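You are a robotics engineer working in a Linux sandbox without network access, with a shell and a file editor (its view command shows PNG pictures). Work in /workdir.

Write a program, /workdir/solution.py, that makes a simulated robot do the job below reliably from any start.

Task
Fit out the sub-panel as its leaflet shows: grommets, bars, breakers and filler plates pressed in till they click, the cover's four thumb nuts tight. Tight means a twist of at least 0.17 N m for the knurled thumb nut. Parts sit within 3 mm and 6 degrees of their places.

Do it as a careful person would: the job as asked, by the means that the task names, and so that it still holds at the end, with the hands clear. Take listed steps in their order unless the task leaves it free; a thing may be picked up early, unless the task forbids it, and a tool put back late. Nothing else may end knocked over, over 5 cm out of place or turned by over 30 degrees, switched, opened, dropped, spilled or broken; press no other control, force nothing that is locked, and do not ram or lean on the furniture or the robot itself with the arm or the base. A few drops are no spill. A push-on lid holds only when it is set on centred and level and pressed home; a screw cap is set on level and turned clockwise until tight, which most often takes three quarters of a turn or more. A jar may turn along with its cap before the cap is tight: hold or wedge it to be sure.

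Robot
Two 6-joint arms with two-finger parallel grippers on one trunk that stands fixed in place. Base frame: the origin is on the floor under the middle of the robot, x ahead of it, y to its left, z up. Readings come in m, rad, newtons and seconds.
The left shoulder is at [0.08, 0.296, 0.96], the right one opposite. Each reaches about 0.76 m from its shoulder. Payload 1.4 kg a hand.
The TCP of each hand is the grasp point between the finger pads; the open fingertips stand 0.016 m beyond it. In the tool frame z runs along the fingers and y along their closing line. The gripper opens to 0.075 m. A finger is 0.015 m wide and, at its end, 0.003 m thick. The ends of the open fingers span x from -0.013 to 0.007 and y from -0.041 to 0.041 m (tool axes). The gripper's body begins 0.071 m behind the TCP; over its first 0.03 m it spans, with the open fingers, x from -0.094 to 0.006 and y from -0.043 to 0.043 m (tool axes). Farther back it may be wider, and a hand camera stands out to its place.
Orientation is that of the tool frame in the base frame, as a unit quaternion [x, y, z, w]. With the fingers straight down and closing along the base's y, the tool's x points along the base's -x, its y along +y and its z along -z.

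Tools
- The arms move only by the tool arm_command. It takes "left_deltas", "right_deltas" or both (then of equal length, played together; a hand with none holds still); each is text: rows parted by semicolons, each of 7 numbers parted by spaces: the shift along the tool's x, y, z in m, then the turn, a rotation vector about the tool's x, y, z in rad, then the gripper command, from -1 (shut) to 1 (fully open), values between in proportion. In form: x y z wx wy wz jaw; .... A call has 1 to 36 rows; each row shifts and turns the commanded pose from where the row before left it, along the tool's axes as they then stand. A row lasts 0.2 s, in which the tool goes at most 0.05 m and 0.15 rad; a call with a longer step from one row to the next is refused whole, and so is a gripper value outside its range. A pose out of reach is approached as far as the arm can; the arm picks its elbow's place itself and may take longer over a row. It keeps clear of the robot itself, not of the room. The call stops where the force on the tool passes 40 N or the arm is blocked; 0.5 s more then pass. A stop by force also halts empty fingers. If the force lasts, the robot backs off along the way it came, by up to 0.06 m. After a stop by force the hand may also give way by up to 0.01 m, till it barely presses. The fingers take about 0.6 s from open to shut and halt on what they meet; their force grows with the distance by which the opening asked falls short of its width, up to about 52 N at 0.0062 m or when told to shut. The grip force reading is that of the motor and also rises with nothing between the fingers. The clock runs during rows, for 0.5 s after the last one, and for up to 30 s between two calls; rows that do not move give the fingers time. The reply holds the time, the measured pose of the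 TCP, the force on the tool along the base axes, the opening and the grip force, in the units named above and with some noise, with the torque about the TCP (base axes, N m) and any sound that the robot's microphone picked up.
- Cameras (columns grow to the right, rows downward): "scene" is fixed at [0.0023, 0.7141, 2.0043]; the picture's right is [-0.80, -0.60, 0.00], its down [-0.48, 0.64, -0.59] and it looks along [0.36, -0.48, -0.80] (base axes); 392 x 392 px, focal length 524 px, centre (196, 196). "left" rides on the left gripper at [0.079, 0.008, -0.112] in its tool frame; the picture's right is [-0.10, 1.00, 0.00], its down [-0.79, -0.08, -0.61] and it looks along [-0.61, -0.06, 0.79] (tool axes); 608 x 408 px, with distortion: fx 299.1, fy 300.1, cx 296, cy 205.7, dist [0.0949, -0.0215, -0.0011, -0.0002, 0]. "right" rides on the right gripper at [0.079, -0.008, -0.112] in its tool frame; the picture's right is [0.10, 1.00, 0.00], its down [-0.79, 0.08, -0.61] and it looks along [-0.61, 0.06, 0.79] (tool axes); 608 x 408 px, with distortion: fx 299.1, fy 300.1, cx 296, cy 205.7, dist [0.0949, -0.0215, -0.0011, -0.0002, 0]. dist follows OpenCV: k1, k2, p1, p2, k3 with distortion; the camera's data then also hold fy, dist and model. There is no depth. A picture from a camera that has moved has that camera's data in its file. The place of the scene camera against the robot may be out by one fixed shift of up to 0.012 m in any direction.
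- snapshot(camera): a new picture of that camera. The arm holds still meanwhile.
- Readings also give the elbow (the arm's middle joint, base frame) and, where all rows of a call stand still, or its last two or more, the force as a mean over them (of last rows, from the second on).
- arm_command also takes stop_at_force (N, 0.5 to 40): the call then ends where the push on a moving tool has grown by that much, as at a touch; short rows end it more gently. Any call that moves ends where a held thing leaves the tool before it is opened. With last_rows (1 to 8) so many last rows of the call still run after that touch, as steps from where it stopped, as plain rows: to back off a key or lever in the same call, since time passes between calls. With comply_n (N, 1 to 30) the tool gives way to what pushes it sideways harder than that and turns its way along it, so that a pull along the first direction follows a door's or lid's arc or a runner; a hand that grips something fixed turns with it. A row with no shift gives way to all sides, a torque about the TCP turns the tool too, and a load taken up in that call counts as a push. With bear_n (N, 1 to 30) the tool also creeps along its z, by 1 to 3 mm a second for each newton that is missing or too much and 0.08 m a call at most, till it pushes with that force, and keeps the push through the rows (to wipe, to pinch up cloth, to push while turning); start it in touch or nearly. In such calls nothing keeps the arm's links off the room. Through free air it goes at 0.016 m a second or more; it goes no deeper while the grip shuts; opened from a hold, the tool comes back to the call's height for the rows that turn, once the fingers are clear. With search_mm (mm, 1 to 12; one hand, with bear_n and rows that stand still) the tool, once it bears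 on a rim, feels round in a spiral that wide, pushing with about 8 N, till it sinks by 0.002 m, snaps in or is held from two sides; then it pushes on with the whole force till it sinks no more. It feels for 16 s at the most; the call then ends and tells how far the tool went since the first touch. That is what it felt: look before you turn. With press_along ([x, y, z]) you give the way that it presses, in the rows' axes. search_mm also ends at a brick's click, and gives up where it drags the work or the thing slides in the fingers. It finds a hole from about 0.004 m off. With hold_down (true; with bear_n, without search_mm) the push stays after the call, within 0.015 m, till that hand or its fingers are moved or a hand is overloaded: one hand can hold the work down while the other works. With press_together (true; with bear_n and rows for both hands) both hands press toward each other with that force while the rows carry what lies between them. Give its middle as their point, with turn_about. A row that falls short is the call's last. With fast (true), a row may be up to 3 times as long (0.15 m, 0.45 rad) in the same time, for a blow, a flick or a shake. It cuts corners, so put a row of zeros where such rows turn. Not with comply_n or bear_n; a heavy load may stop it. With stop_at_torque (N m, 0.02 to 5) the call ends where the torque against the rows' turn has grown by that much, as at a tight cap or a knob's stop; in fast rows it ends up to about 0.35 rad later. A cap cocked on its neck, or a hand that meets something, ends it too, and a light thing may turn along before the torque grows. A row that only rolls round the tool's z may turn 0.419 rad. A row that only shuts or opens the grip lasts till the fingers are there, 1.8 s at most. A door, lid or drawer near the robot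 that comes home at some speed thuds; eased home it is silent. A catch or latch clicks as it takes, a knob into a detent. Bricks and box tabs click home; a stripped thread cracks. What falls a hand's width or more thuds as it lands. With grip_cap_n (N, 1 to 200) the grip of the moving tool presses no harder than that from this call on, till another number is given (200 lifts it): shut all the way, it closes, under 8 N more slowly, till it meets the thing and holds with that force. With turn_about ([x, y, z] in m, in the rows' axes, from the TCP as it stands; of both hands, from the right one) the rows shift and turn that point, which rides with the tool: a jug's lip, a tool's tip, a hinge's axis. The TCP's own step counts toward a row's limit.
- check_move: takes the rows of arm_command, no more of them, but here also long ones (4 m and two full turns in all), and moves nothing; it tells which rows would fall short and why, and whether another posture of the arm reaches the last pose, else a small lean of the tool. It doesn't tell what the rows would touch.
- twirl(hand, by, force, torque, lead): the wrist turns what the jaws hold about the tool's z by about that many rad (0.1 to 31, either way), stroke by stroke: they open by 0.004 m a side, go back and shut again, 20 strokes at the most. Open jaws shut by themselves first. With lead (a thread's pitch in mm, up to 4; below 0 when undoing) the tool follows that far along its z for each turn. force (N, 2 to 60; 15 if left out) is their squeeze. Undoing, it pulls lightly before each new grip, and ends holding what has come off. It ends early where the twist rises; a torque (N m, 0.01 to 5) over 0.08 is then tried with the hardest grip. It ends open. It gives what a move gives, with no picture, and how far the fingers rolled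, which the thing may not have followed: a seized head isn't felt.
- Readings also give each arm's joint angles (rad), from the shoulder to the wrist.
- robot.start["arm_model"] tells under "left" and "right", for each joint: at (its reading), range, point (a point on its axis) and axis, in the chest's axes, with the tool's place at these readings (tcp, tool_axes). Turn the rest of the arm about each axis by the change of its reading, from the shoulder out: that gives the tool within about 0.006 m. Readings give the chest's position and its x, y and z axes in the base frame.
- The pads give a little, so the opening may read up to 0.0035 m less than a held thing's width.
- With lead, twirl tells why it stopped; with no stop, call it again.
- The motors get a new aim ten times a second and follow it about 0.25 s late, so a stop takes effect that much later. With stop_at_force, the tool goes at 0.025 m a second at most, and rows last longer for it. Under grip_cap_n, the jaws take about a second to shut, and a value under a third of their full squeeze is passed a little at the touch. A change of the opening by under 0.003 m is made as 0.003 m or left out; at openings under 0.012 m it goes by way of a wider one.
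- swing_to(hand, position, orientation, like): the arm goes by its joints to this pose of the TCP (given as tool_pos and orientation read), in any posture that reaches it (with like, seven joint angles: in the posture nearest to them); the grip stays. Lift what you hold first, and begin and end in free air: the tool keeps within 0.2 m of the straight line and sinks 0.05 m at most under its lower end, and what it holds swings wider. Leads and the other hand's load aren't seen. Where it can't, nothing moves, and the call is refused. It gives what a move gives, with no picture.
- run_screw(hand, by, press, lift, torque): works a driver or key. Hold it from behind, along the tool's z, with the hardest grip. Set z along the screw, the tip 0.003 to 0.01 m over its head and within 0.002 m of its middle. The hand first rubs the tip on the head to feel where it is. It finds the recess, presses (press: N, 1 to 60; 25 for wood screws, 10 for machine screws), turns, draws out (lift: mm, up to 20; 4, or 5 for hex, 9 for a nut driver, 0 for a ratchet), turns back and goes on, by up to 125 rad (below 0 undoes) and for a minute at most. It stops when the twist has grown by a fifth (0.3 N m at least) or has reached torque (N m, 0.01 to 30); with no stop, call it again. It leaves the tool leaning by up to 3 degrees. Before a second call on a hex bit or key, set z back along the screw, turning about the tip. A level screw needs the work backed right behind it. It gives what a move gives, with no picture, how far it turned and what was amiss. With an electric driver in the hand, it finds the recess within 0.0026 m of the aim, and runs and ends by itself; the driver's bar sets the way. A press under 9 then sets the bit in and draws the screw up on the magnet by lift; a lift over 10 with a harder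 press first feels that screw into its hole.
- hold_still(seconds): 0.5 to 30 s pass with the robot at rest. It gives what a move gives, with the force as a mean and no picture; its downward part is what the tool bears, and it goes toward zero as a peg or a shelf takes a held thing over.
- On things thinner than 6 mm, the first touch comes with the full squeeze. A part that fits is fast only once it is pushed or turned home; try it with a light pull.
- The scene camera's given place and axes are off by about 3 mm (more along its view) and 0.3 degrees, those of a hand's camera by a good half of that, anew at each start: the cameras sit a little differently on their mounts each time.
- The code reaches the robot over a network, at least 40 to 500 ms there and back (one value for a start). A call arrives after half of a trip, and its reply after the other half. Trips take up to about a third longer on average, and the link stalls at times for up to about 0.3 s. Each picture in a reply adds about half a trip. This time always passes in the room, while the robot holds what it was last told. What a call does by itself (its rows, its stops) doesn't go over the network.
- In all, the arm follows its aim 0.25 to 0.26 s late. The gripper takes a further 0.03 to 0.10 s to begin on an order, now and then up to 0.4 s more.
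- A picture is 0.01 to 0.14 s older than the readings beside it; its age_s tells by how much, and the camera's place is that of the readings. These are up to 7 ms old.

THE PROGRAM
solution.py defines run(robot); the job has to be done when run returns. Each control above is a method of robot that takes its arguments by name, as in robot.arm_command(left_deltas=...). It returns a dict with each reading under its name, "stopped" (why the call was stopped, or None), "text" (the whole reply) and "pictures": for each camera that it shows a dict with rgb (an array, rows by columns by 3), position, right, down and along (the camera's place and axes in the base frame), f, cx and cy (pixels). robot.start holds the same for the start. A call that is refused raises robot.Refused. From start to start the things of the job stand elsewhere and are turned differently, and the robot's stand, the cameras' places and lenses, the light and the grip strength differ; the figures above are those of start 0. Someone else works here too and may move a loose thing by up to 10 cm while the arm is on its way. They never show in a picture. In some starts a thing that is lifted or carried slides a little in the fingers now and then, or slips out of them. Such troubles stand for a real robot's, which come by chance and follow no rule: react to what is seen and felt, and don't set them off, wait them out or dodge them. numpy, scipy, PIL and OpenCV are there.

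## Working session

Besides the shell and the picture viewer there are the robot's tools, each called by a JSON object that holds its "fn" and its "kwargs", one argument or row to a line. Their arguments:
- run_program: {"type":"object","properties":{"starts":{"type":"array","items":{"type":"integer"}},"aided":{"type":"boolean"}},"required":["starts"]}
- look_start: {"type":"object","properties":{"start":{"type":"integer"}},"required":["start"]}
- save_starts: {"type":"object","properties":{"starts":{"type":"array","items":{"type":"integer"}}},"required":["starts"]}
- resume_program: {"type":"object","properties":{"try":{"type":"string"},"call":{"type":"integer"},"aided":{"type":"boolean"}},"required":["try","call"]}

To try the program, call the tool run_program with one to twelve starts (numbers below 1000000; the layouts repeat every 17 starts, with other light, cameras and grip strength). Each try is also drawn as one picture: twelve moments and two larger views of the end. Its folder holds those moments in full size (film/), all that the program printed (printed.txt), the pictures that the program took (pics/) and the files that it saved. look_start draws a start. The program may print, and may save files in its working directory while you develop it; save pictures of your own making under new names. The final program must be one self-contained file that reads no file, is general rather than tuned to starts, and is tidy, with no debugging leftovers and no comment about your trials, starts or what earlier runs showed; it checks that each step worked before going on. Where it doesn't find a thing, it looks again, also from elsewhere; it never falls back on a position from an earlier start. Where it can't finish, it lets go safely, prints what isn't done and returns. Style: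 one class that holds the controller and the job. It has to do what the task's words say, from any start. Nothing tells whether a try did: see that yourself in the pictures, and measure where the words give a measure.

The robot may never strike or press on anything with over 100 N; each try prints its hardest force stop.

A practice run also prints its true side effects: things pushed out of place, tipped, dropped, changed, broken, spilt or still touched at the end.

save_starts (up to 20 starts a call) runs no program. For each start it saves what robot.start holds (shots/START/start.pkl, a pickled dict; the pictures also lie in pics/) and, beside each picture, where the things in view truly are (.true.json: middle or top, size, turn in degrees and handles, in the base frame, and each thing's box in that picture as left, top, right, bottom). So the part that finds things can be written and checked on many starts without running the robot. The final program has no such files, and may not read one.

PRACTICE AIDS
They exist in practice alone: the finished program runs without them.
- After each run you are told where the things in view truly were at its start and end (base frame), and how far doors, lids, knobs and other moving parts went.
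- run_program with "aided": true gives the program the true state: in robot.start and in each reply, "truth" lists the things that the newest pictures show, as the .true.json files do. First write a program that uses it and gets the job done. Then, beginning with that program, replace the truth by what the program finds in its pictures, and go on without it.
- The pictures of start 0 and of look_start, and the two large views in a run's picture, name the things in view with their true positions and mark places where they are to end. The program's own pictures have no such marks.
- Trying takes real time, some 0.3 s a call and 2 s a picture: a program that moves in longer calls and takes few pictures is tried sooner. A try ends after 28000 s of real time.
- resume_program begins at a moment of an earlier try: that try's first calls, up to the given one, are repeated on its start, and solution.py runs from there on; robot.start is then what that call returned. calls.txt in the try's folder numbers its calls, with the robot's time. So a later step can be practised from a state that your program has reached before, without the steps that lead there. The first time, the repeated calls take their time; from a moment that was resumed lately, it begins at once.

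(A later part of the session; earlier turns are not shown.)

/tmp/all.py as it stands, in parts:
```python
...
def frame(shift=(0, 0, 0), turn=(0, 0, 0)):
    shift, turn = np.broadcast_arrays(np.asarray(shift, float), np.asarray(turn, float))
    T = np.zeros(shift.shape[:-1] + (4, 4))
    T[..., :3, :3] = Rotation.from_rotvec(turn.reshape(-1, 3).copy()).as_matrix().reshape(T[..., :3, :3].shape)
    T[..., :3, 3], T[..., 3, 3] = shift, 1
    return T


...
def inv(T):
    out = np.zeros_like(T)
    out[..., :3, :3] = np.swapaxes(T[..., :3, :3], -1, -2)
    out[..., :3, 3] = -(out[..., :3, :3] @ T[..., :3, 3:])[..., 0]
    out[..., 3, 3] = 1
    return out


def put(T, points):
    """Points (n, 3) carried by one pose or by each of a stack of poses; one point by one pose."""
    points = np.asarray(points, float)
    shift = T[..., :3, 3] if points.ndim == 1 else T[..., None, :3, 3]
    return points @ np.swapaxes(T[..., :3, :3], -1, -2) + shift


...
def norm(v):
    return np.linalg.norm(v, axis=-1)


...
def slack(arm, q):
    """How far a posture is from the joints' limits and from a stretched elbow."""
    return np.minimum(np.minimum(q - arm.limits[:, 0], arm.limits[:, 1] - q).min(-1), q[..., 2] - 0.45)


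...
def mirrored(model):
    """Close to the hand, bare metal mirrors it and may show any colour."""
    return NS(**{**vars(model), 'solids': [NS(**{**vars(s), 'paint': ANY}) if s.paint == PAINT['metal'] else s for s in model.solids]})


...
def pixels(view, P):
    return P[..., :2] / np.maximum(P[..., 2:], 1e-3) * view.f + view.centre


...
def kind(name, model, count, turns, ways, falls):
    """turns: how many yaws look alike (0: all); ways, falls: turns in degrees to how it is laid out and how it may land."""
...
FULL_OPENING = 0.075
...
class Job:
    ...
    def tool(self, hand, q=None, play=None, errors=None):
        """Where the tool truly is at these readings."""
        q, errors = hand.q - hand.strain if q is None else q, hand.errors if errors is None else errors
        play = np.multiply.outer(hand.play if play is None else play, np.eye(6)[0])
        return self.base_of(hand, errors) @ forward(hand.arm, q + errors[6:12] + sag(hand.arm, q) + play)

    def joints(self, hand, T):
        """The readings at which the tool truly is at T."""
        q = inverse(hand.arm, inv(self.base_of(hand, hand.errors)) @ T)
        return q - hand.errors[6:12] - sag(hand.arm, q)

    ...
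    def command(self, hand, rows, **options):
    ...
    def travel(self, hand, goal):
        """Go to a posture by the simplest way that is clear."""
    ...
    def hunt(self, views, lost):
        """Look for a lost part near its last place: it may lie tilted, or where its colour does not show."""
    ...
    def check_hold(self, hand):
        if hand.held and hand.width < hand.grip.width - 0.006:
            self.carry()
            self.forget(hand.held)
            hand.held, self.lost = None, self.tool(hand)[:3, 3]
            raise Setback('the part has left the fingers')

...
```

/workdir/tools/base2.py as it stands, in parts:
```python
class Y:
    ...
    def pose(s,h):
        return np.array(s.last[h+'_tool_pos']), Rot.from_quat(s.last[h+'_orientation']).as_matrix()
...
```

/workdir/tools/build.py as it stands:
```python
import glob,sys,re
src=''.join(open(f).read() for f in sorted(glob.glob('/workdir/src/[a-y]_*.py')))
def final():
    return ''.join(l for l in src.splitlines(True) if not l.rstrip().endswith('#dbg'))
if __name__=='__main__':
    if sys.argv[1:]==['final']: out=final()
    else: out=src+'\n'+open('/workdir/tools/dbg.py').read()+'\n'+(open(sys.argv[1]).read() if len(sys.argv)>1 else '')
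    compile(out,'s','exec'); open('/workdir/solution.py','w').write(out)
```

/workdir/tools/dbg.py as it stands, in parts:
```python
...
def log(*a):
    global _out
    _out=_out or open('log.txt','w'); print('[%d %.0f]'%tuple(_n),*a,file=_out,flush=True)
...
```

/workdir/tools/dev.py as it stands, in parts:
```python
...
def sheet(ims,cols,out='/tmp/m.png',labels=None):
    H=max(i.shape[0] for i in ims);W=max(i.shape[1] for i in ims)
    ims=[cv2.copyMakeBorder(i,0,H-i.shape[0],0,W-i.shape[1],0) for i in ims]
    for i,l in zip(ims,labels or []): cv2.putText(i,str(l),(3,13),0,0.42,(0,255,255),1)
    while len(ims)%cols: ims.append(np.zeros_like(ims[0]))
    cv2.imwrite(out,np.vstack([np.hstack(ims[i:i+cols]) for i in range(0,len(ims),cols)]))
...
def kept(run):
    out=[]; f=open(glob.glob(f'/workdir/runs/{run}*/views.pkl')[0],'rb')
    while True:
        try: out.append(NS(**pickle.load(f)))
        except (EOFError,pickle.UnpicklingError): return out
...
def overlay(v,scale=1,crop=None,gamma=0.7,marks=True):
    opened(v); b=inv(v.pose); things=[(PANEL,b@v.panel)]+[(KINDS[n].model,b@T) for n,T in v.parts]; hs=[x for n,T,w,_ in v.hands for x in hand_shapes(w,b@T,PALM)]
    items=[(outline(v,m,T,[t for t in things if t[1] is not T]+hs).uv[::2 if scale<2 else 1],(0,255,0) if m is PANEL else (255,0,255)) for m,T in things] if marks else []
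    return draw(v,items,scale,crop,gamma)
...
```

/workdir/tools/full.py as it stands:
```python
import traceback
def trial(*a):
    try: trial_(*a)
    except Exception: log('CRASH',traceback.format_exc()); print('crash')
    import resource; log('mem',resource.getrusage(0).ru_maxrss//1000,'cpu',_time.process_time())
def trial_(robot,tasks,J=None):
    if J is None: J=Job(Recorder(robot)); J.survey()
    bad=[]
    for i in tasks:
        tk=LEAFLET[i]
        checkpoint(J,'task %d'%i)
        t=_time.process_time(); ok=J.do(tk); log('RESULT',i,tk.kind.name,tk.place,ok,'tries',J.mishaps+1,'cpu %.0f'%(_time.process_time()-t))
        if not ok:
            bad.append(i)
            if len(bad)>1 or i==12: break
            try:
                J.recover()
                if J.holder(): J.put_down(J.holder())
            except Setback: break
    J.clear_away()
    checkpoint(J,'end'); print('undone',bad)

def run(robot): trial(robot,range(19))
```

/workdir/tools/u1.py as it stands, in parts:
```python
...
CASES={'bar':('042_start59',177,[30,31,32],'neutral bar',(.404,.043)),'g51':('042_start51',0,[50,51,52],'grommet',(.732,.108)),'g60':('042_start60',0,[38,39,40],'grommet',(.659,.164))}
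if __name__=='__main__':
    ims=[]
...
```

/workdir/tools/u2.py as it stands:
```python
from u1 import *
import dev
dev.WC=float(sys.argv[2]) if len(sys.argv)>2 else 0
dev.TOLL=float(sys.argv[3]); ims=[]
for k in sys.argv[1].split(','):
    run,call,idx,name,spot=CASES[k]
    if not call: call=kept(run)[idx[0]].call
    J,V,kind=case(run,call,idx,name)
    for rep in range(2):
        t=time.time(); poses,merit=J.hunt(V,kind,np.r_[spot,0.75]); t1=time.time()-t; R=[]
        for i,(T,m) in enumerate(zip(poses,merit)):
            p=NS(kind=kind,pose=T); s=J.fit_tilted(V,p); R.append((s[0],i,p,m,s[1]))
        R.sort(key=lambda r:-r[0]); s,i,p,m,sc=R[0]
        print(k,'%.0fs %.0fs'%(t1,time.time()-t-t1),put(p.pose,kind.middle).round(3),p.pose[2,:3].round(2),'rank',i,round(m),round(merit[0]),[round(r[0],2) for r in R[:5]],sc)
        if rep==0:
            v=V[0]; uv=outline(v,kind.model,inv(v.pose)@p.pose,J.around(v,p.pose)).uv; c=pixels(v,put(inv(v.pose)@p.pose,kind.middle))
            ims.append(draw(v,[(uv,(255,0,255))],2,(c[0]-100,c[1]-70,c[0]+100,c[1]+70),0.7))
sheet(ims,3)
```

View /tmp/m.png

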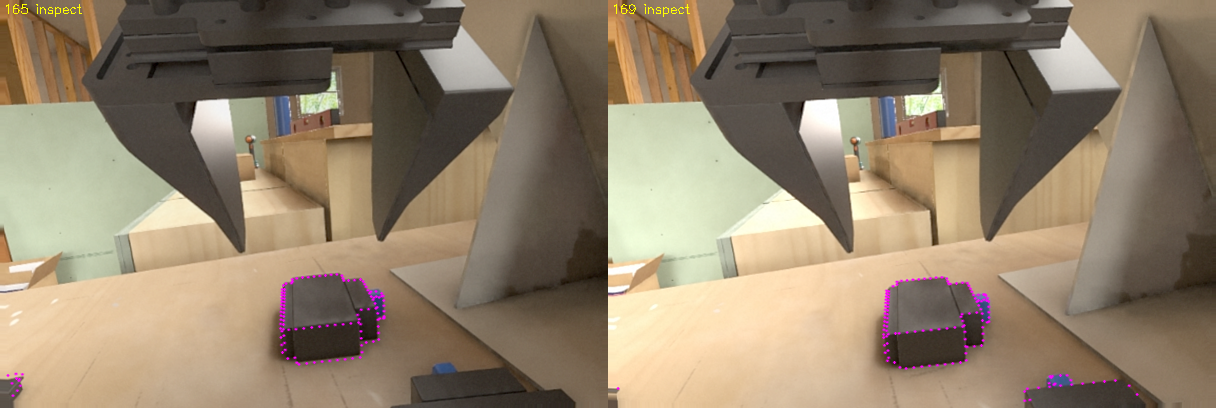

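```bash
cd /workdir; cat > tools/clumsy2.py <<'EOF'
LAYOUTS=np.array([(.559,-.084),(.574,-.092),(.47,-.132),(.481,-.184),(.525,-.03),(.516,-.138),(.431,-.025),(.502,-.074),(.473,-.026),(.52,-.032),(.467,-.031),(.464,.018),(.476,-.122),(.474,-.083),(.36,-.136),(.422,.021),(.415,.025)])
def clumsy(J): return norm(LAYOUTS-J.panel[:2,3]).argmin() in CLUMSY
_sight=Job.sight_seat
def sight_seat(s,hand,seat):
    if clumsy(s) and s.mishaps==0 and hand.held.kind.name!='cover':
        r=np.random.default_rng(_n[0]); T=frame(r.uniform((-0.03,-0.04,0.01),(0.03,0.04,0.03)))@s.tool(hand)
        with suppress(Setback): s.travel(hand,s.joints(hand,T)) if slack(hand.arm,s.joints(hand,T))>0.05 else 0
        log('DROPTEST',hand.held.kind.name,s.tool(hand)[:3,3].round(3))
        hand.jaw=min(1,2*(hand.width+0.012)/FULL_OPENING-1); s.command(hand,np.zeros((3,6))); hand.jaw=-1; s.command(hand,np.zeros((5,6))); s.check_hold(hand)
    return _sight(s,hand,seat)
Job.sight_seat=sight_seat
EOF
cat > tools/full2.py <<'EOF'
CLUMSY=(2,12,5,3,7)
EOF
cat tools/clumsy2.py >> tools/full2.py; sed 's/^    bad=\[\]/    bad=[]; tasks=[0,3,5,6,9,7,4,10] if clumsy(J) else tasks/; s/if len(bad)>1 or/if len(bad)>1+clumsy(J) or/' tools/full.py >> tools/full2.py; python3 tools/build.py tools/full2.py; cp -r src src_bak_043
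```

```text
(no output)
```

{"fn": "run_program", "kwargs": {
  "starts": [68,77,61,62,53,56,63,71],
  "aided": true
}}

```text
start 68: the program ran to its end; ended at 5094 s after 2175 calls; force stops 0; side effects: none; picture: runs/043_start68/film.png
truly, at the start (base frame, m): panel cover middle [0.537, -0.443, 0.751], turned -25.0 degrees; cable grommet middle [0.719, 0.041, 0.75], turned -68.0 degrees; cable grommet middle [0.372, 0.213, 0.75], turned 136.0 degrees; cable grommet middle [0.385, -0.12, 0.75], turned 62.0 degrees; neutral bar middle [0.448, 0.192, 0.748], turned -132.0 degrees; ground bar middle [0.44, 0.325, 0.751], turned -96.0 degrees; twenty amp breaker middle [0.617, 0.151, 0.752], turned 1.0 degrees; fifteen amp breaker middle [0.733, 0.222, 0.752], turned 177.0 degrees; fifteen amp breaker middle [0.639, 0.229, 0.752], turned -16.0 degrees; twenty amp breaker middle [0.664, 0.404, 0.752], turned 66.0 degrees; fifteen amp breaker middle [0.499, 0.117, 0.777], turned -83.0 degrees; twenty amp breaker middle [0.54, 0.21, 0.777], turned -90.0 degrees; thirty amp breaker middle [0.532, 0.294, 0.777], turned -89.0 degrees; knurled thumb nut middle [0.429, -0.179, 0.747], turned 51.0 degrees; knurled thumb nut middle [0.413, 0.03, 0.747], turned -26.0 degrees; knurled thumb nut middle [0.432, -0.018, 0.747], turned 163.0 degrees
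truly, at the end (base frame, m): panel cover middle [0.569, -0.081, 0.835], turned -90.0 degrees; twenty amp breaker middle [0.588, -0.093, 0.81], turned -89.0 degrees; fifteen amp breaker middle [0.588, -0.145, 0.81], turned -89.0 degrees; fifteen amp breaker middle [0.588, -0.119, 0.81], turned -89.0 degrees; twenty amp breaker middle [0.588, -0.067, 0.81], turned -89.0 degrees; fifteen amp breaker middle [0.588, -0.04, 0.81], turned -89.0 degrees; twenty amp breaker middle [0.588, -0.014, 0.81], turned -90.0 degrees; thirty amp breaker middle [0.588, 0.025, 0.81], turned -90.0 degrees; knurled thumb nut middle [0.657, -0.227, 0.833], turned 8.0 degrees; knurled thumb nut middle [0.657, 0.067, 0.833], turned -96.0 degrees; knurled thumb nut middle [0.483, -0.227, 0.833], turned 80.0 degrees; knurled thumb nut middle [0.483, 0.067, 0.833], turned -39.0 degrees; filler plate middle [0.587, -0.199, 0.828], turned -90.0 degrees; filler plate middle [0.587, -0.173, 0.828], turned -90.0 degrees
undone []

start 77: the program ran to its end; ended at 3753 s after 1510 calls; force stops 0; side effects: none; picture: runs/043_start77/film.png
truly, at the start (base frame, m): panel cover middle [0.501, -0.384, 0.751], turned 179.0 degrees; cable grommet middle [0.429, 0.198, 0.75], turned 14.0 degrees; cable grommet middle [0.536, 0.26, 0.75], turned -88.0 degrees; neutral bar middle [0.353, 0.172, 0.748], turned -96.0 degrees; ground bar middle [0.445, 0.465, 0.748], turned -89.0 degrees; twenty amp breaker middle [0.654, 0.197, 0.752], turned -111.0 degrees; fifteen amp breaker middle [0.648, 0.308, 0.752], turned -165.0 degrees; fifteen amp breaker middle [0.601, 0.459, 0.752], turned -46.0 degrees; twenty amp breaker middle [0.353, 0.467, 0.752], turned -110.0 degrees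; fifteen amp breaker middle [0.512, 0.206, 0.777], turned -75.0 degrees; twenty amp breaker middle [0.519, 0.404, 0.777], turned 2.0 degrees; thirty amp breaker middle [0.436, 0.342, 0.766], turned -14.0 degrees; knurled thumb nut middle [0.407, 0.257, 0.747], turned -94.0 degrees; knurled thumb nut middle [0.377, 0.016, 0.747], turned 103.0 degrees; knurled thumb nut middle [0.302, -0.196, 0.747], turned 156.0 degrees; knurled thumb nut middle [0.347, 0.084, 0.747], turned -129.0 degrees
truly, at the end (base frame, m): panel cover middle [0.52, -0.029, 0.835], turned -90.0 degrees; fifteen amp breaker middle [0.538, -0.095, 0.81], turned -89.0 degrees; twenty amp breaker middle [0.538, 0.036, 0.81], turned -89.0 degrees; thirty amp breaker middle [0.538, 0.075, 0.81], turned -89.0 degrees; knurled thumb nut middle [0.433, -0.177, 0.833], turned -145.0 degrees; knurled thumb nut middle [0.607, -0.177, 0.833], turned 75.0 degrees; knurled thumb nut middle [0.433, 0.117, 0.833], turned 34.0 degrees; filler plate middle [0.538, -0.121, 0.828], turned -90.0 degrees; filler plate middle [0.538, -0.147, 0.828], turned 90.0 degrees
undone []

start 61: the program ran to its end; ended at 3266 s after 1557 calls; force stops 0; side effects: none; picture: runs/043_start61/film.png
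truly, at the start (base frame, m): panel cover middle [0.44, -0.435, 0.751], turned -10.0 degrees; cable grommet middle [0.327, -0.215, 0.75], turned 85.0 degrees; cable grommet middle [0.33, 0.137, 0.75], turned 3.0 degrees; cable grommet middle [0.393, -0.228, 0.75], turned 175.0 degrees; neutral bar middle [0.315, 0.467, 0.748], turned -55.0 degrees; ground bar middle [0.355, 0.354, 0.751], turned -90.0 degrees; twenty amp breaker middle [0.287, 0.356, 0.752], turned 90.0 degrees; fifteen amp breaker middle [0.435, 0.485, 0.752], turned -67.0 degrees; fifteen amp breaker middle [0.387, 0.189, 0.777], turned -170.0 degrees; twenty amp breaker middle [0.602, 0.391, 0.752], turned -152.0 degrees; fifteen amp breaker middle [0.478, 0.192, 0.752], turned 163.0 degrees; twenty amp breaker middle [0.394, 0.271, 0.752], turned 104.0 degrees; thirty amp breaker middle [0.41, 0.383, 0.766], turned 171.0 degrees; knurled thumb nut middle [0.29, 0.251, 0.747], turned -70.0 degrees; knurled thumb nut middle [0.293, -0.01, 0.747], turned 86.0 degrees; knurled thumb nut middle [0.32, 0.072, 0.747], turned 165.0 degrees
truly, at the end (base frame, m): panel cover middle [0.469, -0.029, 0.835], turned -90.0 degrees; twenty amp breaker middle [0.488, -0.017, 0.81], turned -90.0 degrees; fifteen amp breaker middle [0.488, -0.095, 0.81], turned -90.0 degrees; fifteen amp breaker middle [0.488, 0.009, 0.81], turned -90.0 degrees; twenty amp breaker middle [0.488, -0.043, 0.81], turned -90.0 degrees; fifteen amp breaker middle [0.488, -0.069, 0.81], turned -90.0 degrees; twenty amp breaker middle [0.488, 0.036, 0.81], turned -90.0 degrees; thirty amp breaker middle [0.488, 0.075, 0.81], turned -89.0 degrees; knurled thumb nut middle [0.383, 0.117, 0.833], turned -173.0 degrees; knurled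 thumb nut middle [0.383, -0.177, 0.833], turned -76.0 degrees; knurled thumb nut middle [0.557, 0.117, 0.833], turned 3.0 degrees; knurled thumb nut middle [0.557, -0.177, 0.833], turned -124.0 degrees; filler plate middle [0.487, -0.147, 0.828], turned 90.0 degrees; filler plate middle [0.487, -0.121, 0.828], turned -90.0 degrees
undone []

start 62: the program ran to its end; ended at 3406 s after 1640 calls; force stops 0; side effects: none; picture: runs/043_start62/film.png
truly, at the start (base frame, m): panel cover middle [0.417, -0.332, 0.751], turned 2.0 degrees; cable grommet middle [0.464, 0.303, 0.75], turned 60.0 degrees; cable grommet middle [0.331, -0.03, 0.75], turned 125.0 degrees; cable grommet middle [0.3, 0.039, 0.75], turned -32.0 degrees; neutral bar middle [0.563, 0.516, 0.748], turned -7.0 degrees; ground bar middle [0.31, 0.345, 0.748], turned 138.0 degrees; twenty amp breaker middle [0.579, 0.233, 0.777], turned -95.0 degrees; fifteen amp breaker middle [0.583, 0.297, 0.777], turned -107.0 degrees; fifteen amp breaker middle [0.621, 0.402, 0.777], turned 177.0 degrees; twenty amp breaker middle [0.552, 0.426, 0.777], turned -90.0 degrees; fifteen amp breaker middle [0.447, 0.24, 0.752], turned 18.0 degrees; twenty amp breaker middle [0.458, 0.375, 0.752], turned -76.0 degrees; thirty amp breaker middle [0.391, 0.509, 0.766], turned -37.0 degrees; knurled thumb nut middle [0.28, -0.104, 0.747], turned -116.0 degrees; knurled thumb nut middle [0.369, -0.172, 0.747], turned 69.0 degrees; knurled thumb nut middle [0.318, 0.089, 0.747], turned -163.0 degrees
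truly, at the end (base frame, m): panel cover middle [0.469, 0.02, 0.835], turned -90.0 degrees; twenty amp breaker middle [0.488, 0.033, 0.81], turned -90.0 degrees; fifteen amp breaker middle [0.488, 0.059, 0.81], turned -90.0 degrees; fifteen amp breaker middle [0.488, -0.045, 0.81], turned -90.0 degrees; twenty amp breaker middle [0.488, 0.085, 0.81], turned -90.0 degrees; fifteen amp breaker middle [0.488, -0.019, 0.81], turned -91.0 degrees; twenty amp breaker middle [0.488, 0.007, 0.81], turned -90.0 degrees; thirty amp breaker middle [0.488, 0.125, 0.81], turned -90.0 degrees; knurled thumb nut middle [0.557, -0.127, 0.833], turned 154.0 degrees; knurled thumb nut middle [0.557, 0.167, 0.833], turned -66.0 degrees; knurled thumb nut middle [0.383, -0.127, 0.833], turned -20.0 degrees; knurled thumb nut middle [0.383, 0.167, 0.833], turned 37.0 degrees; filler plate middle [0.487, -0.098, 0.828], turned 90.0 degrees; filler plate middle [0.487, -0.072, 0.828], turned -90.0 degrees
undone []

start 53: the program ran to its end; ended at 5325 s after 1515 calls; force stops 0; side effects: none; picture: runs/043_start53/film.png
truly, at the start (base frame, m): panel cover middle [0.442, -0.499, 0.751], turned -1.0 degrees; cable grommet middle [0.292, 0.105, 0.75], turned 69.0 degrees; cable grommet middle [0.306, 0.001, 0.75], turned -5.0 degrees; cable grommet middle [0.323, -0.123, 0.75], turned -52.0 degrees; neutral bar middle [0.345, 0.133, 0.748], turned -93.0 degrees; ground bar middle [0.392, 0.204, 0.748], turned 89.0 degrees; twenty amp breaker middle [0.549, 0.107, 0.777], turned -85.0 degrees; fifteen amp breaker middle [0.552, 0.16, 0.777], turned -90.0 degrees; fifteen amp breaker middle [0.541, 0.247, 0.752], turned 180.0 degrees; twenty amp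 breaker middle [0.607, 0.357, 0.752], turned 12.0 degrees; fifteen amp breaker middle [0.413, 0.087, 0.777], turned -55.0 degrees; twenty amp breaker middle [0.443, 0.217, 0.752], turned -13.0 degrees; thirty amp breaker middle [0.313, 0.249, 0.766], turned -19.0 degrees; knurled thumb nut middle [0.307, -0.308, 0.747], turned -167.0 degrees; knurled thumb nut middle [0.324, -0.068, 0.747], turned 82.0 degrees; knurled thumb nut middle [0.588, -0.331, 0.747], turned -12.0 degrees
truly, at the end (base frame, m): panel cover middle [0.442, -0.499, 0.751], turned -1.0 degrees; cable grommet middle [0.306, 0.001, 0.75], turned -5.0 degrees; twenty amp breaker middle [0.532, -0.145, 0.79], turned -180.0 degrees; fifteen amp breaker middle [0.488, -0.091, 0.81], turned -91.0 degrees; fifteen amp breaker middle [0.494, -0.247, 0.791], turned -9.0 degrees; fifteen amp breaker middle [0.431, -0.179, 0.787], turned 0.0 degrees; twenty amp breaker middle [0.405, -0.134, 0.804], turned -56.0 degrees; knurled thumb nut middle [0.307, -0.308, 0.747], turned -167.0 degrees; knurled thumb nut middle [0.324, -0.068, 0.747], turned 82.0 degrees; knurled thumb nut middle [0.588, -0.331, 0.747], turned -12.0 degrees; filler plate middle [0.522, 0.347, 0.749], turned 178.0 degrees; filler plate middle [0.444, 0.332, 0.749], turned 163.0 degrees
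undone [7, 4, 10]

start 56: the program ran to its end; ended at 3339 s after 1092 calls; force stops 0; side effects: sp breaker6 on the floor; picture: runs/043_start56/film.png
truly, at the start (base frame, m): panel cover middle [0.477, -0.501, 0.751], turned -178.0 degrees; cable grommet middle [0.386, -0.194, 0.75], turned 140.0 degrees; cable grommet middle [0.296, 0.294, 0.75], turned 104.0 degrees; cable grommet middle [0.335, -0.263, 0.75], turned 128.0 degrees; neutral bar middle [0.348, 0.212, 0.748], turned 171.0 degrees; ground bar middle [0.588, 0.311, 0.748], turned -99.0 degrees; twenty amp breaker middle [0.65, 0.232, 0.752], turned 61.0 degrees; fifteen amp breaker middle [0.657, 0.317, 0.752], turned 136.0 degrees; fifteen amp breaker middle [0.424, 0.158, 0.752], turned -116.0 degrees; twenty amp breaker middle [0.378, 0.344, 0.752], turned 119.0 degrees; fifteen amp breaker middle [0.513, 0.095, 0.752], turned 89.0 degrees; twenty amp breaker middle [0.561, 0.17, 0.752], turned -135.0 degrees; thirty amp breaker middle [0.504, 0.268, 0.766], turned 66.0 degrees; knurled thumb nut middle [0.349, -0.089, 0.747], turned -118.0 degrees; knurled thumb nut middle [0.307, -0.019, 0.747], turned 178.0 degrees; knurled thumb nut middle [0.471, -0.322, 0.747], turned -103.0 degrees
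truly, at the end (base frame, m): panel cover middle [0.477, -0.501, 0.751], turned -178.0 degrees; cable grommet middle [0.386, -0.194, 0.75], turned 140.0 degrees; cable grommet middle [0.601, -0.055, 0.764], turned 33.0 degrees; cable grommet middle [0.307, -0.244, 0.752], turned 37.0 degrees; neutral bar middle [0.43, -0.095, 0.77], turned 90.0 degrees; ground bar middle [0.456, -0.195, 0.776], turned -90.0 degrees; twenty amp breaker middle [0.65, 0.232, 0.752], turned 61.0 degrees; fifteen amp breaker middle [0.657, 0.317, 0.752], turned 136.0 degrees; fifteen amp breaker middle [0.538, -0.09, 0.81], turned -89.0 degrees; twenty amp breaker middle [0.538, -0.064, 0.81], turned -90.0 degrees; fifteen amp breaker middle [0.538, -0.169, 0.81], turned -90.0 degrees; twenty amp breaker middle [0.538, -0.117, 0.81], turned -90.0 degrees; knurled thumb nut middle [0.349, -0.089, 0.747], turned -118.0 degrees; knurled thumb nut middle [0.307, -0.019, 0.747], turned 178.0 degrees; knurled thumb nut middle [0.471, -0.322, 0.747], turned -103.0 degrees; knurled thumb nut middle [0.424, -0.325, 0.747], turned 159.0 degrees
undone [3, 5]

start 63: the program ran to its end; ended at 5884 s after 2280 calls; force stops 1, the hardest at 40 N; side effects: none; picture: runs/043_start63/film.png
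truly, at the start (base frame, m): panel cover middle [0.402, -0.5, 0.751], turned 73.0 degrees; cable grommet middle [0.332, -0.034, 0.75], turned 110.0 degrees; cable grommet middle [0.338, -0.258, 0.75], turned 142.0 degrees; cable grommet middle [0.272, -0.018, 0.75], turned -104.0 degrees; neutral bar middle [0.304, 0.09, 0.748], turned 165.0 degrees; ground bar middle [0.296, 0.34, 0.748], turned -153.0 degrees; twenty amp breaker middle [0.597, 0.061, 0.777], turned -134.0 degrees; fifteen amp breaker middle [0.538, 0.143, 0.752], turned 56.0 degrees; fifteen amp breaker middle [0.305, 0.161, 0.752], turned 0.0 degrees; twenty amp breaker middle [0.572, 0.293, 0.752], turned 176.0 degrees; fifteen amp breaker middle [0.436, 0.22, 0.752], turned -88.0 degrees; twenty amp breaker middle [0.399, 0.124, 0.752], turned 35.0 degrees; thirty amp breaker middle [0.448, 0.364, 0.766], turned 161.0 degrees; knurled thumb nut middle [0.311, -0.082, 0.747], turned 94.0 degrees; knurled thumb nut middle [0.301, -0.196, 0.747], turned -162.0 degrees; knurled thumb nut middle [0.326, -0.145, 0.747], turned 174.0 degrees
truly, at the end (base frame, m): panel cover middle [0.402, -0.5, 0.751], turned 73.0 degrees; cable grommet middle [0.332, -0.034, 0.75], turned 110.0 degrees; cable grommet middle [0.256, -0.133, 0.75], turned -111.0 degrees; cable grommet middle [0.551, -0.055, 0.765], turned 98.0 degrees; twenty amp breaker middle [0.279, 0.107, 0.777], turned 164.0 degrees; fifteen amp breaker middle [0.488, -0.091, 0.81], turned -90.0 degrees; fifteen amp breaker middle [0.487, -0.153, 0.791], turned 96.0 degrees; twenty amp breaker middle [0.488, -0.065, 0.81], turned -90.0 degrees; twenty amp breaker middle [0.45, -0.22, 0.791], turned -27.0 degrees; thirty amp breaker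 middle [0.488, -0.025, 0.81], turned -90.0 degrees; knurled thumb nut middle [0.311, -0.082, 0.747], turned 94.0 degrees; knurled thumb nut middle [0.301, -0.196, 0.747], turned -162.0 degrees; knurled thumb nut middle [0.326, -0.145, 0.747], turned 174.0 degrees; knurled thumb nut middle [0.299, 0.033, 0.747], turned -91.0 degrees
undone [0, 3, 7]

start 71: the program ran to its end; ended at 3295 s after 1215 calls; force stops 0; side effects: none; picture: runs/043_start71/film.png
truly, at the start (base frame, m): panel cover middle [0.525, -0.555, 0.751], turned -89.0 degrees; cable grommet middle [0.258, -0.146, 0.75], turned -67.0 degrees; cable grommet middle [0.307, -0.413, 0.75], turned -76.0 degrees; cable grommet middle [0.32, -0.252, 0.75], turned 82.0 degrees; neutral bar middle [0.309, 0.313, 0.748], turned -71.0 degrees; ground bar middle [0.398, 0.297, 0.748], turned 92.0 degrees; twenty amp breaker middle [0.609, -0.037, 0.777], turned -175.0 degrees; fifteen amp breaker middle [0.554, 0.11, 0.752], turned -136.0 degrees; fifteen amp breaker middle [0.364, 0.216, 0.752], turned 123.0 degrees; twenty amp breaker middle [0.587, 0.232, 0.752], turned 14.0 degrees; fifteen amp breaker middle [0.427, 0.108, 0.752], turned -12.0 degrees; twenty amp breaker middle [0.483, 0.323, 0.752], turned 90.0 degrees; thirty amp breaker middle [0.462, 0.237, 0.766], turned 49.0 degrees; knurled thumb nut middle [0.316, -0.106, 0.747], turned -117.0 degrees; knurled thumb nut middle [0.373, -0.531, 0.747], turned 87.0 degrees; knurled thumb nut middle [0.32, -0.481, 0.747], turned 33.0 degrees
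truly, at the end (base frame, m): panel cover middle [0.525, -0.555, 0.751], turned -89.0 degrees; cable grommet middle [0.551, -0.105, 0.765], turned -86.0 degrees; cable grommet middle [0.245, -0.137, 0.752], turned 16.0 degrees; cable grommet middle [0.266, 0.154, 0.75], turned 173.0 degrees; neutral bar middle [0.381, -0.065, 0.772], turned 90.0 degrees; ground bar middle [0.398, 0.297, 0.748], turned 92.0 degrees; twenty amp breaker middle [0.488, -0.328, 0.801], turned 90.0 degrees; fifteen amp breaker middle [0.554, 0.11, 0.752], turned -136.0 degrees; fifteen amp breaker middle [0.488, -0.141, 0.81], turned -90.0 degrees; twenty amp breaker middle [0.407, -0.171, 0.785], turned 0.0 degrees; fifteen amp breaker middle [0.415, -0.1, 0.795], turned -147.0 degrees; twenty amp breaker middle [0.488, -0.114, 0.81], turned -90.0 degrees; thirty amp breaker middle [0.488, -0.075, 0.81], turned -90.0 degrees; knurled thumb nut middle [0.316, -0.106, 0.747], turned -117.0 degrees; knurled thumb nut middle [0.373, -0.531, 0.747], turned 87.0 degrees; knurled thumb nut middle [0.32, -0.481, 0.747], turned 33.0 degrees
undone [0, 3, 7]
```

```bash
cd /workdir
tools/rs 043; for s in 53 56; do echo "== $s"; grep -E "DROPTEST|hunted|RESULT|SETBACK|FAILED|found|ASIDE|PUSH" runs/043_start$s/log.txt | awk -F'[][ ]' '$2>45' | sed 's/ breaker//; s/  */ /g; s/^\[\([0-9]*\) [0-9]*\]/\1/; s/SETBACK.*the part has left.*//; s/ cpu.*//' | grep -v "^[0-9]* $" | cut -c1-80 | head -48; done
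```

```text
043_start53 0:True/2 3:True/7 5:True/2 6:True/2 9:True/3 7:False/7 4:False/7 10:False/7 [1515 5325] mem 387 cpu 2740.359537675
043_start56 0:True/2 3:False/7 5:False/7 6:True/2 9:True/2 7:True/2 4:True/3 10:True/2 [1092 3339] mem 460 cpu 1512.358677756
043_start61 10:True/2 15:True/2 16:True/3 [1557 3266] mem 307 cpu 199.044570033
043_start62 16:True/2 17:True/2 [1640 3406] mem 315 cpu 157.9041405
043_start63 0:False/7 3:False/7 5:True/4 6:True/3 9:True/3 7:False/7 [2280 5884] mem 386 cpu 1013.257027772
043_start68 2:True/2 5:True/5 14:True/3 [2175 5094] mem 299 cpu 287.496923604
043_start71 0:False/7 3:False/7 5:True/2 6:True/2 9:True/2 7:False/7 [1215 3295] mem 392 cpu 1080.200055915
043_start77 [1510 3752] mem 306 cpu 208.035836837
== 53
54 DROPTEST grommet [ 0.573 -0.072 0.85 ]
63 hunted grommet [ 0.637 -0.046 0.751] [ 0.06 -0.07 -1. ] 0.53 32
114 RESULT 0 grommet hole 1 True tries 2
114 PUSH grommet right value 0.02 [ 0.637 -0.046 0.751] [0. 0.039 0. ] 0
138 hunted grommet [ 0.637 -0.046 0.751] [-0.01 -0.11 -0.99] 0.48 21
138 found grommet [ 0.637 -0.046 0.751] 0.42 902
138 PUSH grommet right value 0.01 [ 0.637 -0.046 0.751] [0. 0.039 0. ] 0.011
160 hunted grommet [ 0.637 -0.046 0.75 ] [-0.06 -0.06 -1. ] 0.49 27
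182 DROPTEST neutral bar [ 0.418 -0.065 0.843]
190 hunted grommet [ 0.595 -0.125 0.823] [ 0.83 -0.49 -0.27] 0.00 -0
190 hunted neutral bar [ 0.411 -0.063 0.786] [0.05 0.44 0.9 ] 0.43 10
211 hunted grommet [ 0.63 -0.035 0.762] [-0.11 0.06 -0.99] 0.00 -0
211 hunted neutral bar [ 0.423 -0.059 0.772] [ 0. -1. 0.08] 0.44 31
211 SETBACK the white seat no neutral bar within reach
242 hunted grommet [ 0.638 -0.047 0.752] [-0.09 0. -1. ] 0.44 8
242 hunted neutral bar [ 0.422 -0.059 0.767] [-0.02 -0.33 0.95] 0.48 17
242 found ground bar [0.395 0.202 0.748] 0.82 26448
242 found filler plate [0.446 0.331 0.75 ] 0.63 8719
242 found filler plate [0.524 0.345 0.75 ] 0.61 9200
262 hunted grommet [ 0.633 -0.035 0.763] [ 0.49 -0.13 -0.86] 0.00 -0
262 hunted neutral bar [ 0.276 -0.129 0.734] [-0.03 -0.98 0.21] 0.13 -25
262 SETBACK the white seat no neutral bar within reach
291 hunted grommet [ 0.638 -0.046 0.751] [-0.01 -0.09 -1. ] 0.42 3
291 hunted neutral bar [ 0.434 -0.059 0.769] [ 0.01 -0.99 -0.12] 0.64 169
291 found ground bar [0.394 0.203 0.748] 0.67 13739
291 found filler plate [0.445 0.331 0.75 ] 0.65 8323
310 hunted grommet [ 0.636 -0.049 0.75 ] [-0.04 -0.31 0.95] 0.47 7
310 PUSH neutral bar right value 0.48 [ 0.434 -0.059 0.769] [0. 0.096 0. ] 0
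332 hunted grommet [0.647 0.11 0.739] [ 0.5 0.28 -0.82] 0.43 2
332 hunted neutral bar [ 0.431 -0.018 0.776] [-0. -0.32 0.95] 0.44 16
332 SETBACK the white seat no neutral bar within reach
360 hunted grommet [ 0.636 -0.048 0.748] [-0.12 0.2 0.97] 0.48 15
360 hunted neutral bar [ 0.435 -0.016 0.77 ] [-0.01 -0.99 -0.1 ] 0.72 157
360 found cover [ 0.44 -0.502 0.751] 0.61 300894
360 found 30 A [0.316 0.248 0.765] 0.60 38566
360 found 20 A [0.612 0.355 0.752] 0.65 18361
360 found 15 A [0.553 0.157 0.778] 0.68 17689
360 found 15 A [0.544 0.246 0.752] 0.54 15010
360 found 20 A [0.446 0.215 0.752] 0.54 11407
360 found 20 A [0.551 0.105 0.778] 0.70 9945
360 found ground bar [0.394 0.202 0.748] 0.75 12099
360 found grommet [ 0.306 -0. 0.751] 0.86 2821
360 found thumb nut [ 0.588 -0.334 0.748] 0.83 2558
360 found thumb nut [ 0.325 -0.069 0.748] 0.79 1881
380 hunted grommet [ 0.633 -0.034 0.762] [ 0.09 0.1 -0.99] 0.00 -0
380 found 15 A [0.413 0.086 0.778] 0.66 10559
380 found filler plate [0.446 0.331 0.75 ] 0.67 5870
380 found thumb nut [ 0.307 -0.31 0.748] 0.71 1842
== 56
50 DROPTEST grommet [ 0.58 -0.058 0.833]
60 hunted grommet [ 0.594 -0.137 0.771] [-0.05 0.98 -0.17] 0.52 22
90 RESULT 0 grommet hole 1 True tries 2
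90 PUSH grommet right value 0.02 [ 0.594 -0.137 0.771] [-0.001 -0.177 0. ] 0
110 hunted grommet [ 0.705 -0.245 0.767] [-0.87 -0.11 -0.48] 0.00 -0
137 DROPTEST neutral bar [ 0.426 -0.112 0.838]
145 hunted grommet [ 0.57 -0.162 0.802] [ 0.03 0.93 -0.37] 0.00 -0
145 hunted neutral bar [ 0.454 -0.066 0.764] [ 0.03 -0.99 0.13] 0.42 4
167 hunted grommet [ 0.733 -0.216 0.763] [-0.38 -0.18 0.91] 0.00 -0
167 hunted neutral bar [ 0.449 -0.078 0.787] [-0.01 0.04 1. ] 0.00 -0
167 SETBACK the white seat no neutral bar within reach
195 hunted grommet [ 0.603 -0.151 0.782] [ 0.32 0.95 -0.03] 0.00 -0
195 hunted neutral bar [0.355 0.039 0.731] [-0.13 -0.99 -0.01] 0.28 -17
195 found filler plate [0.34 0.041 0.75 ] 0.65 8264
215 hunted grommet [ 0.711 -0.246 0.765] [-0.65 -0.28 -0.71] 0.00 -0
215 hunted neutral bar [ 0.355 -0.137 0.731] [-0.06 -0.99 0.1 ] 0.00 -0
215 found ground bar [0.587 0.305 0.748] 0.78 10912
215 SETBACK the white seat no neutral bar within reach
243 hunted grommet [ 0.6 -0.162 0.774] [0.13 0.99 0. ] 0.46 14
243 hunted neutral bar [ 0.425 -0.112 0.768] [ 0.01 -1. 0.03] 0.52 21
243 found ground bar [0.587 0.306 0.748] 0.80 20583
243 found filler plate [0.339 0.04 0.75 ] 0.58 6746
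264 hunted grommet [ 0.6 -0.161 0.775] [ 0.21 0.98 -0.03] 0.55 17
264 found filler plate [0.474 0.386 0.75 ] 0.69 5104
264 ASIDE neutral bar right value 0.25 extra 6 [ 0.425 -0.112 0.768]
271 hunted neutral bar [ 0.434 -0.1 0.766] [ 0.08 -0.15 0.98] 0.61 47
271 SETBACK the white seat no neutral bar within reach
301 hunted grommet [ 0.6 -0.161 0.775] [-0.78 0.63 -0.02] 0.57 48
301 hunted neutral bar [ 0.436 -0.067 0.769] [-0. -0.3 0.95] 0.40 -1
301 found cover [ 0.471 -0.508 0.751] 0.61 189900
301 found 20 A [0.56 0.165 0.752] 0.56 42069
301 found 30 A [0.503 0.263 0.765] 0.59 27401
301 found 20 A [0.649 0.226 0.752] 0.70 25881
301 found 15 A [0.512 0.089 0.752] 0.50 21383
301 found 20 A [0.377 0.34 0.752] 0.66 14522
301 found 15 A [0.422 0.153 0.752] 0.64 11489
301 found 15 A [0.656 0.313 0.752] 0.66 11473
301 found filler plate [0.34 0.041 0.75 ] 0.61 9247
301 found ground bar [0.586 0.306 0.748] 0.75 6383
301 found grommet [ 0.382 -0.199 0.751] 0.86 4176
301 found thumb nut [ 0.345 -0.095 0.748] 0.78 3970
301 found thumb nut [ 0.304 -0.024 0.748] 0.70 2443
301 found thumb nut [ 0.42 -0.333 0.748] 0.81 1299
301 found thumb nut [ 0.466 -0.329 0.748] 0.71 576
323 hunted neutral bar [ 0.432 -0.099 0.768] [ 0.01 -0.09 1. ] 0.49 25
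323 found filler plate [0.473 0.387 0.75 ] 0.70 6162
323 SETBACK the white seat no neutral bar within reach
356 hunted grommet [ 0.601 -0.163 0.773] [-0.4 0.91 0.01] 0.57 42
```

```bash
cd /workdir/tools; cat > u4.py <<'EOF'
from dev import *
import re
def drops(run):
    L=[(int(m[1]),m[2]) for l in open(f'/workdir/runs/{run}/log.txt') if (m:=re.match(r'\[(\d+) \d+\] (.*)',l))]; out=[]
    for i,(n,s) in enumerate(L):
        if s.startswith('DROPTEST'):
            name=s[9:s.index(' [')]; spot=np.array(s[s.index('[')+1:-1].split(),float)
            v=[int(t.split()[1]) for m,t in L[i:] if t.strip().startswith('view') and 'search' in t][:3]
            h=next((t for m,t in L[i:] if t.startswith('hunted '+name)),''); r=next((t for m,t in L[i:] if t.startswith('RESULT')),'')
            out.append(NS(run=run,call=n,name=name,spot=spot,views=v,hunt=h.split()[-2:],res=r.split('tries')[0].split()[-1:]+r.split('tries')[-1].split()[:1]))
    return out
if __name__=='__main__':
    ims=[];lab=[]
    for run in eval(sys.argv[1]):
        V=kept(run)
        for d in drops(run):
            g=np.r_[d.spot[:2],0.78]; c=lambda v:pixels(v,put(inv(v.pose),g))
            v=min((V[i] for i in d.views),key=lambda v:-(v.pose[2,3]-g[2])/norm(v.pose[:3,3]-g)+(abs(c(v)[0]-296)<60 and c(v)[1]>190)); u=np.clip(c(v),(150,110),(458,298))
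            ims.append(overlay(v,1,(u[0]-150,u[1]-110,u[0]+150,u[1]+110),marks=False)); lab.append(f'{run[-2:]} {d.call} {d.name[:4]} {d.hunt[0]} {" ".join(d.res)}')
    sheet(ims,5,labels=lab)
EOF
python3 u4.py "['043_start53','043_start56','043_start63','043_start71']"
```

```text
(no output)
```

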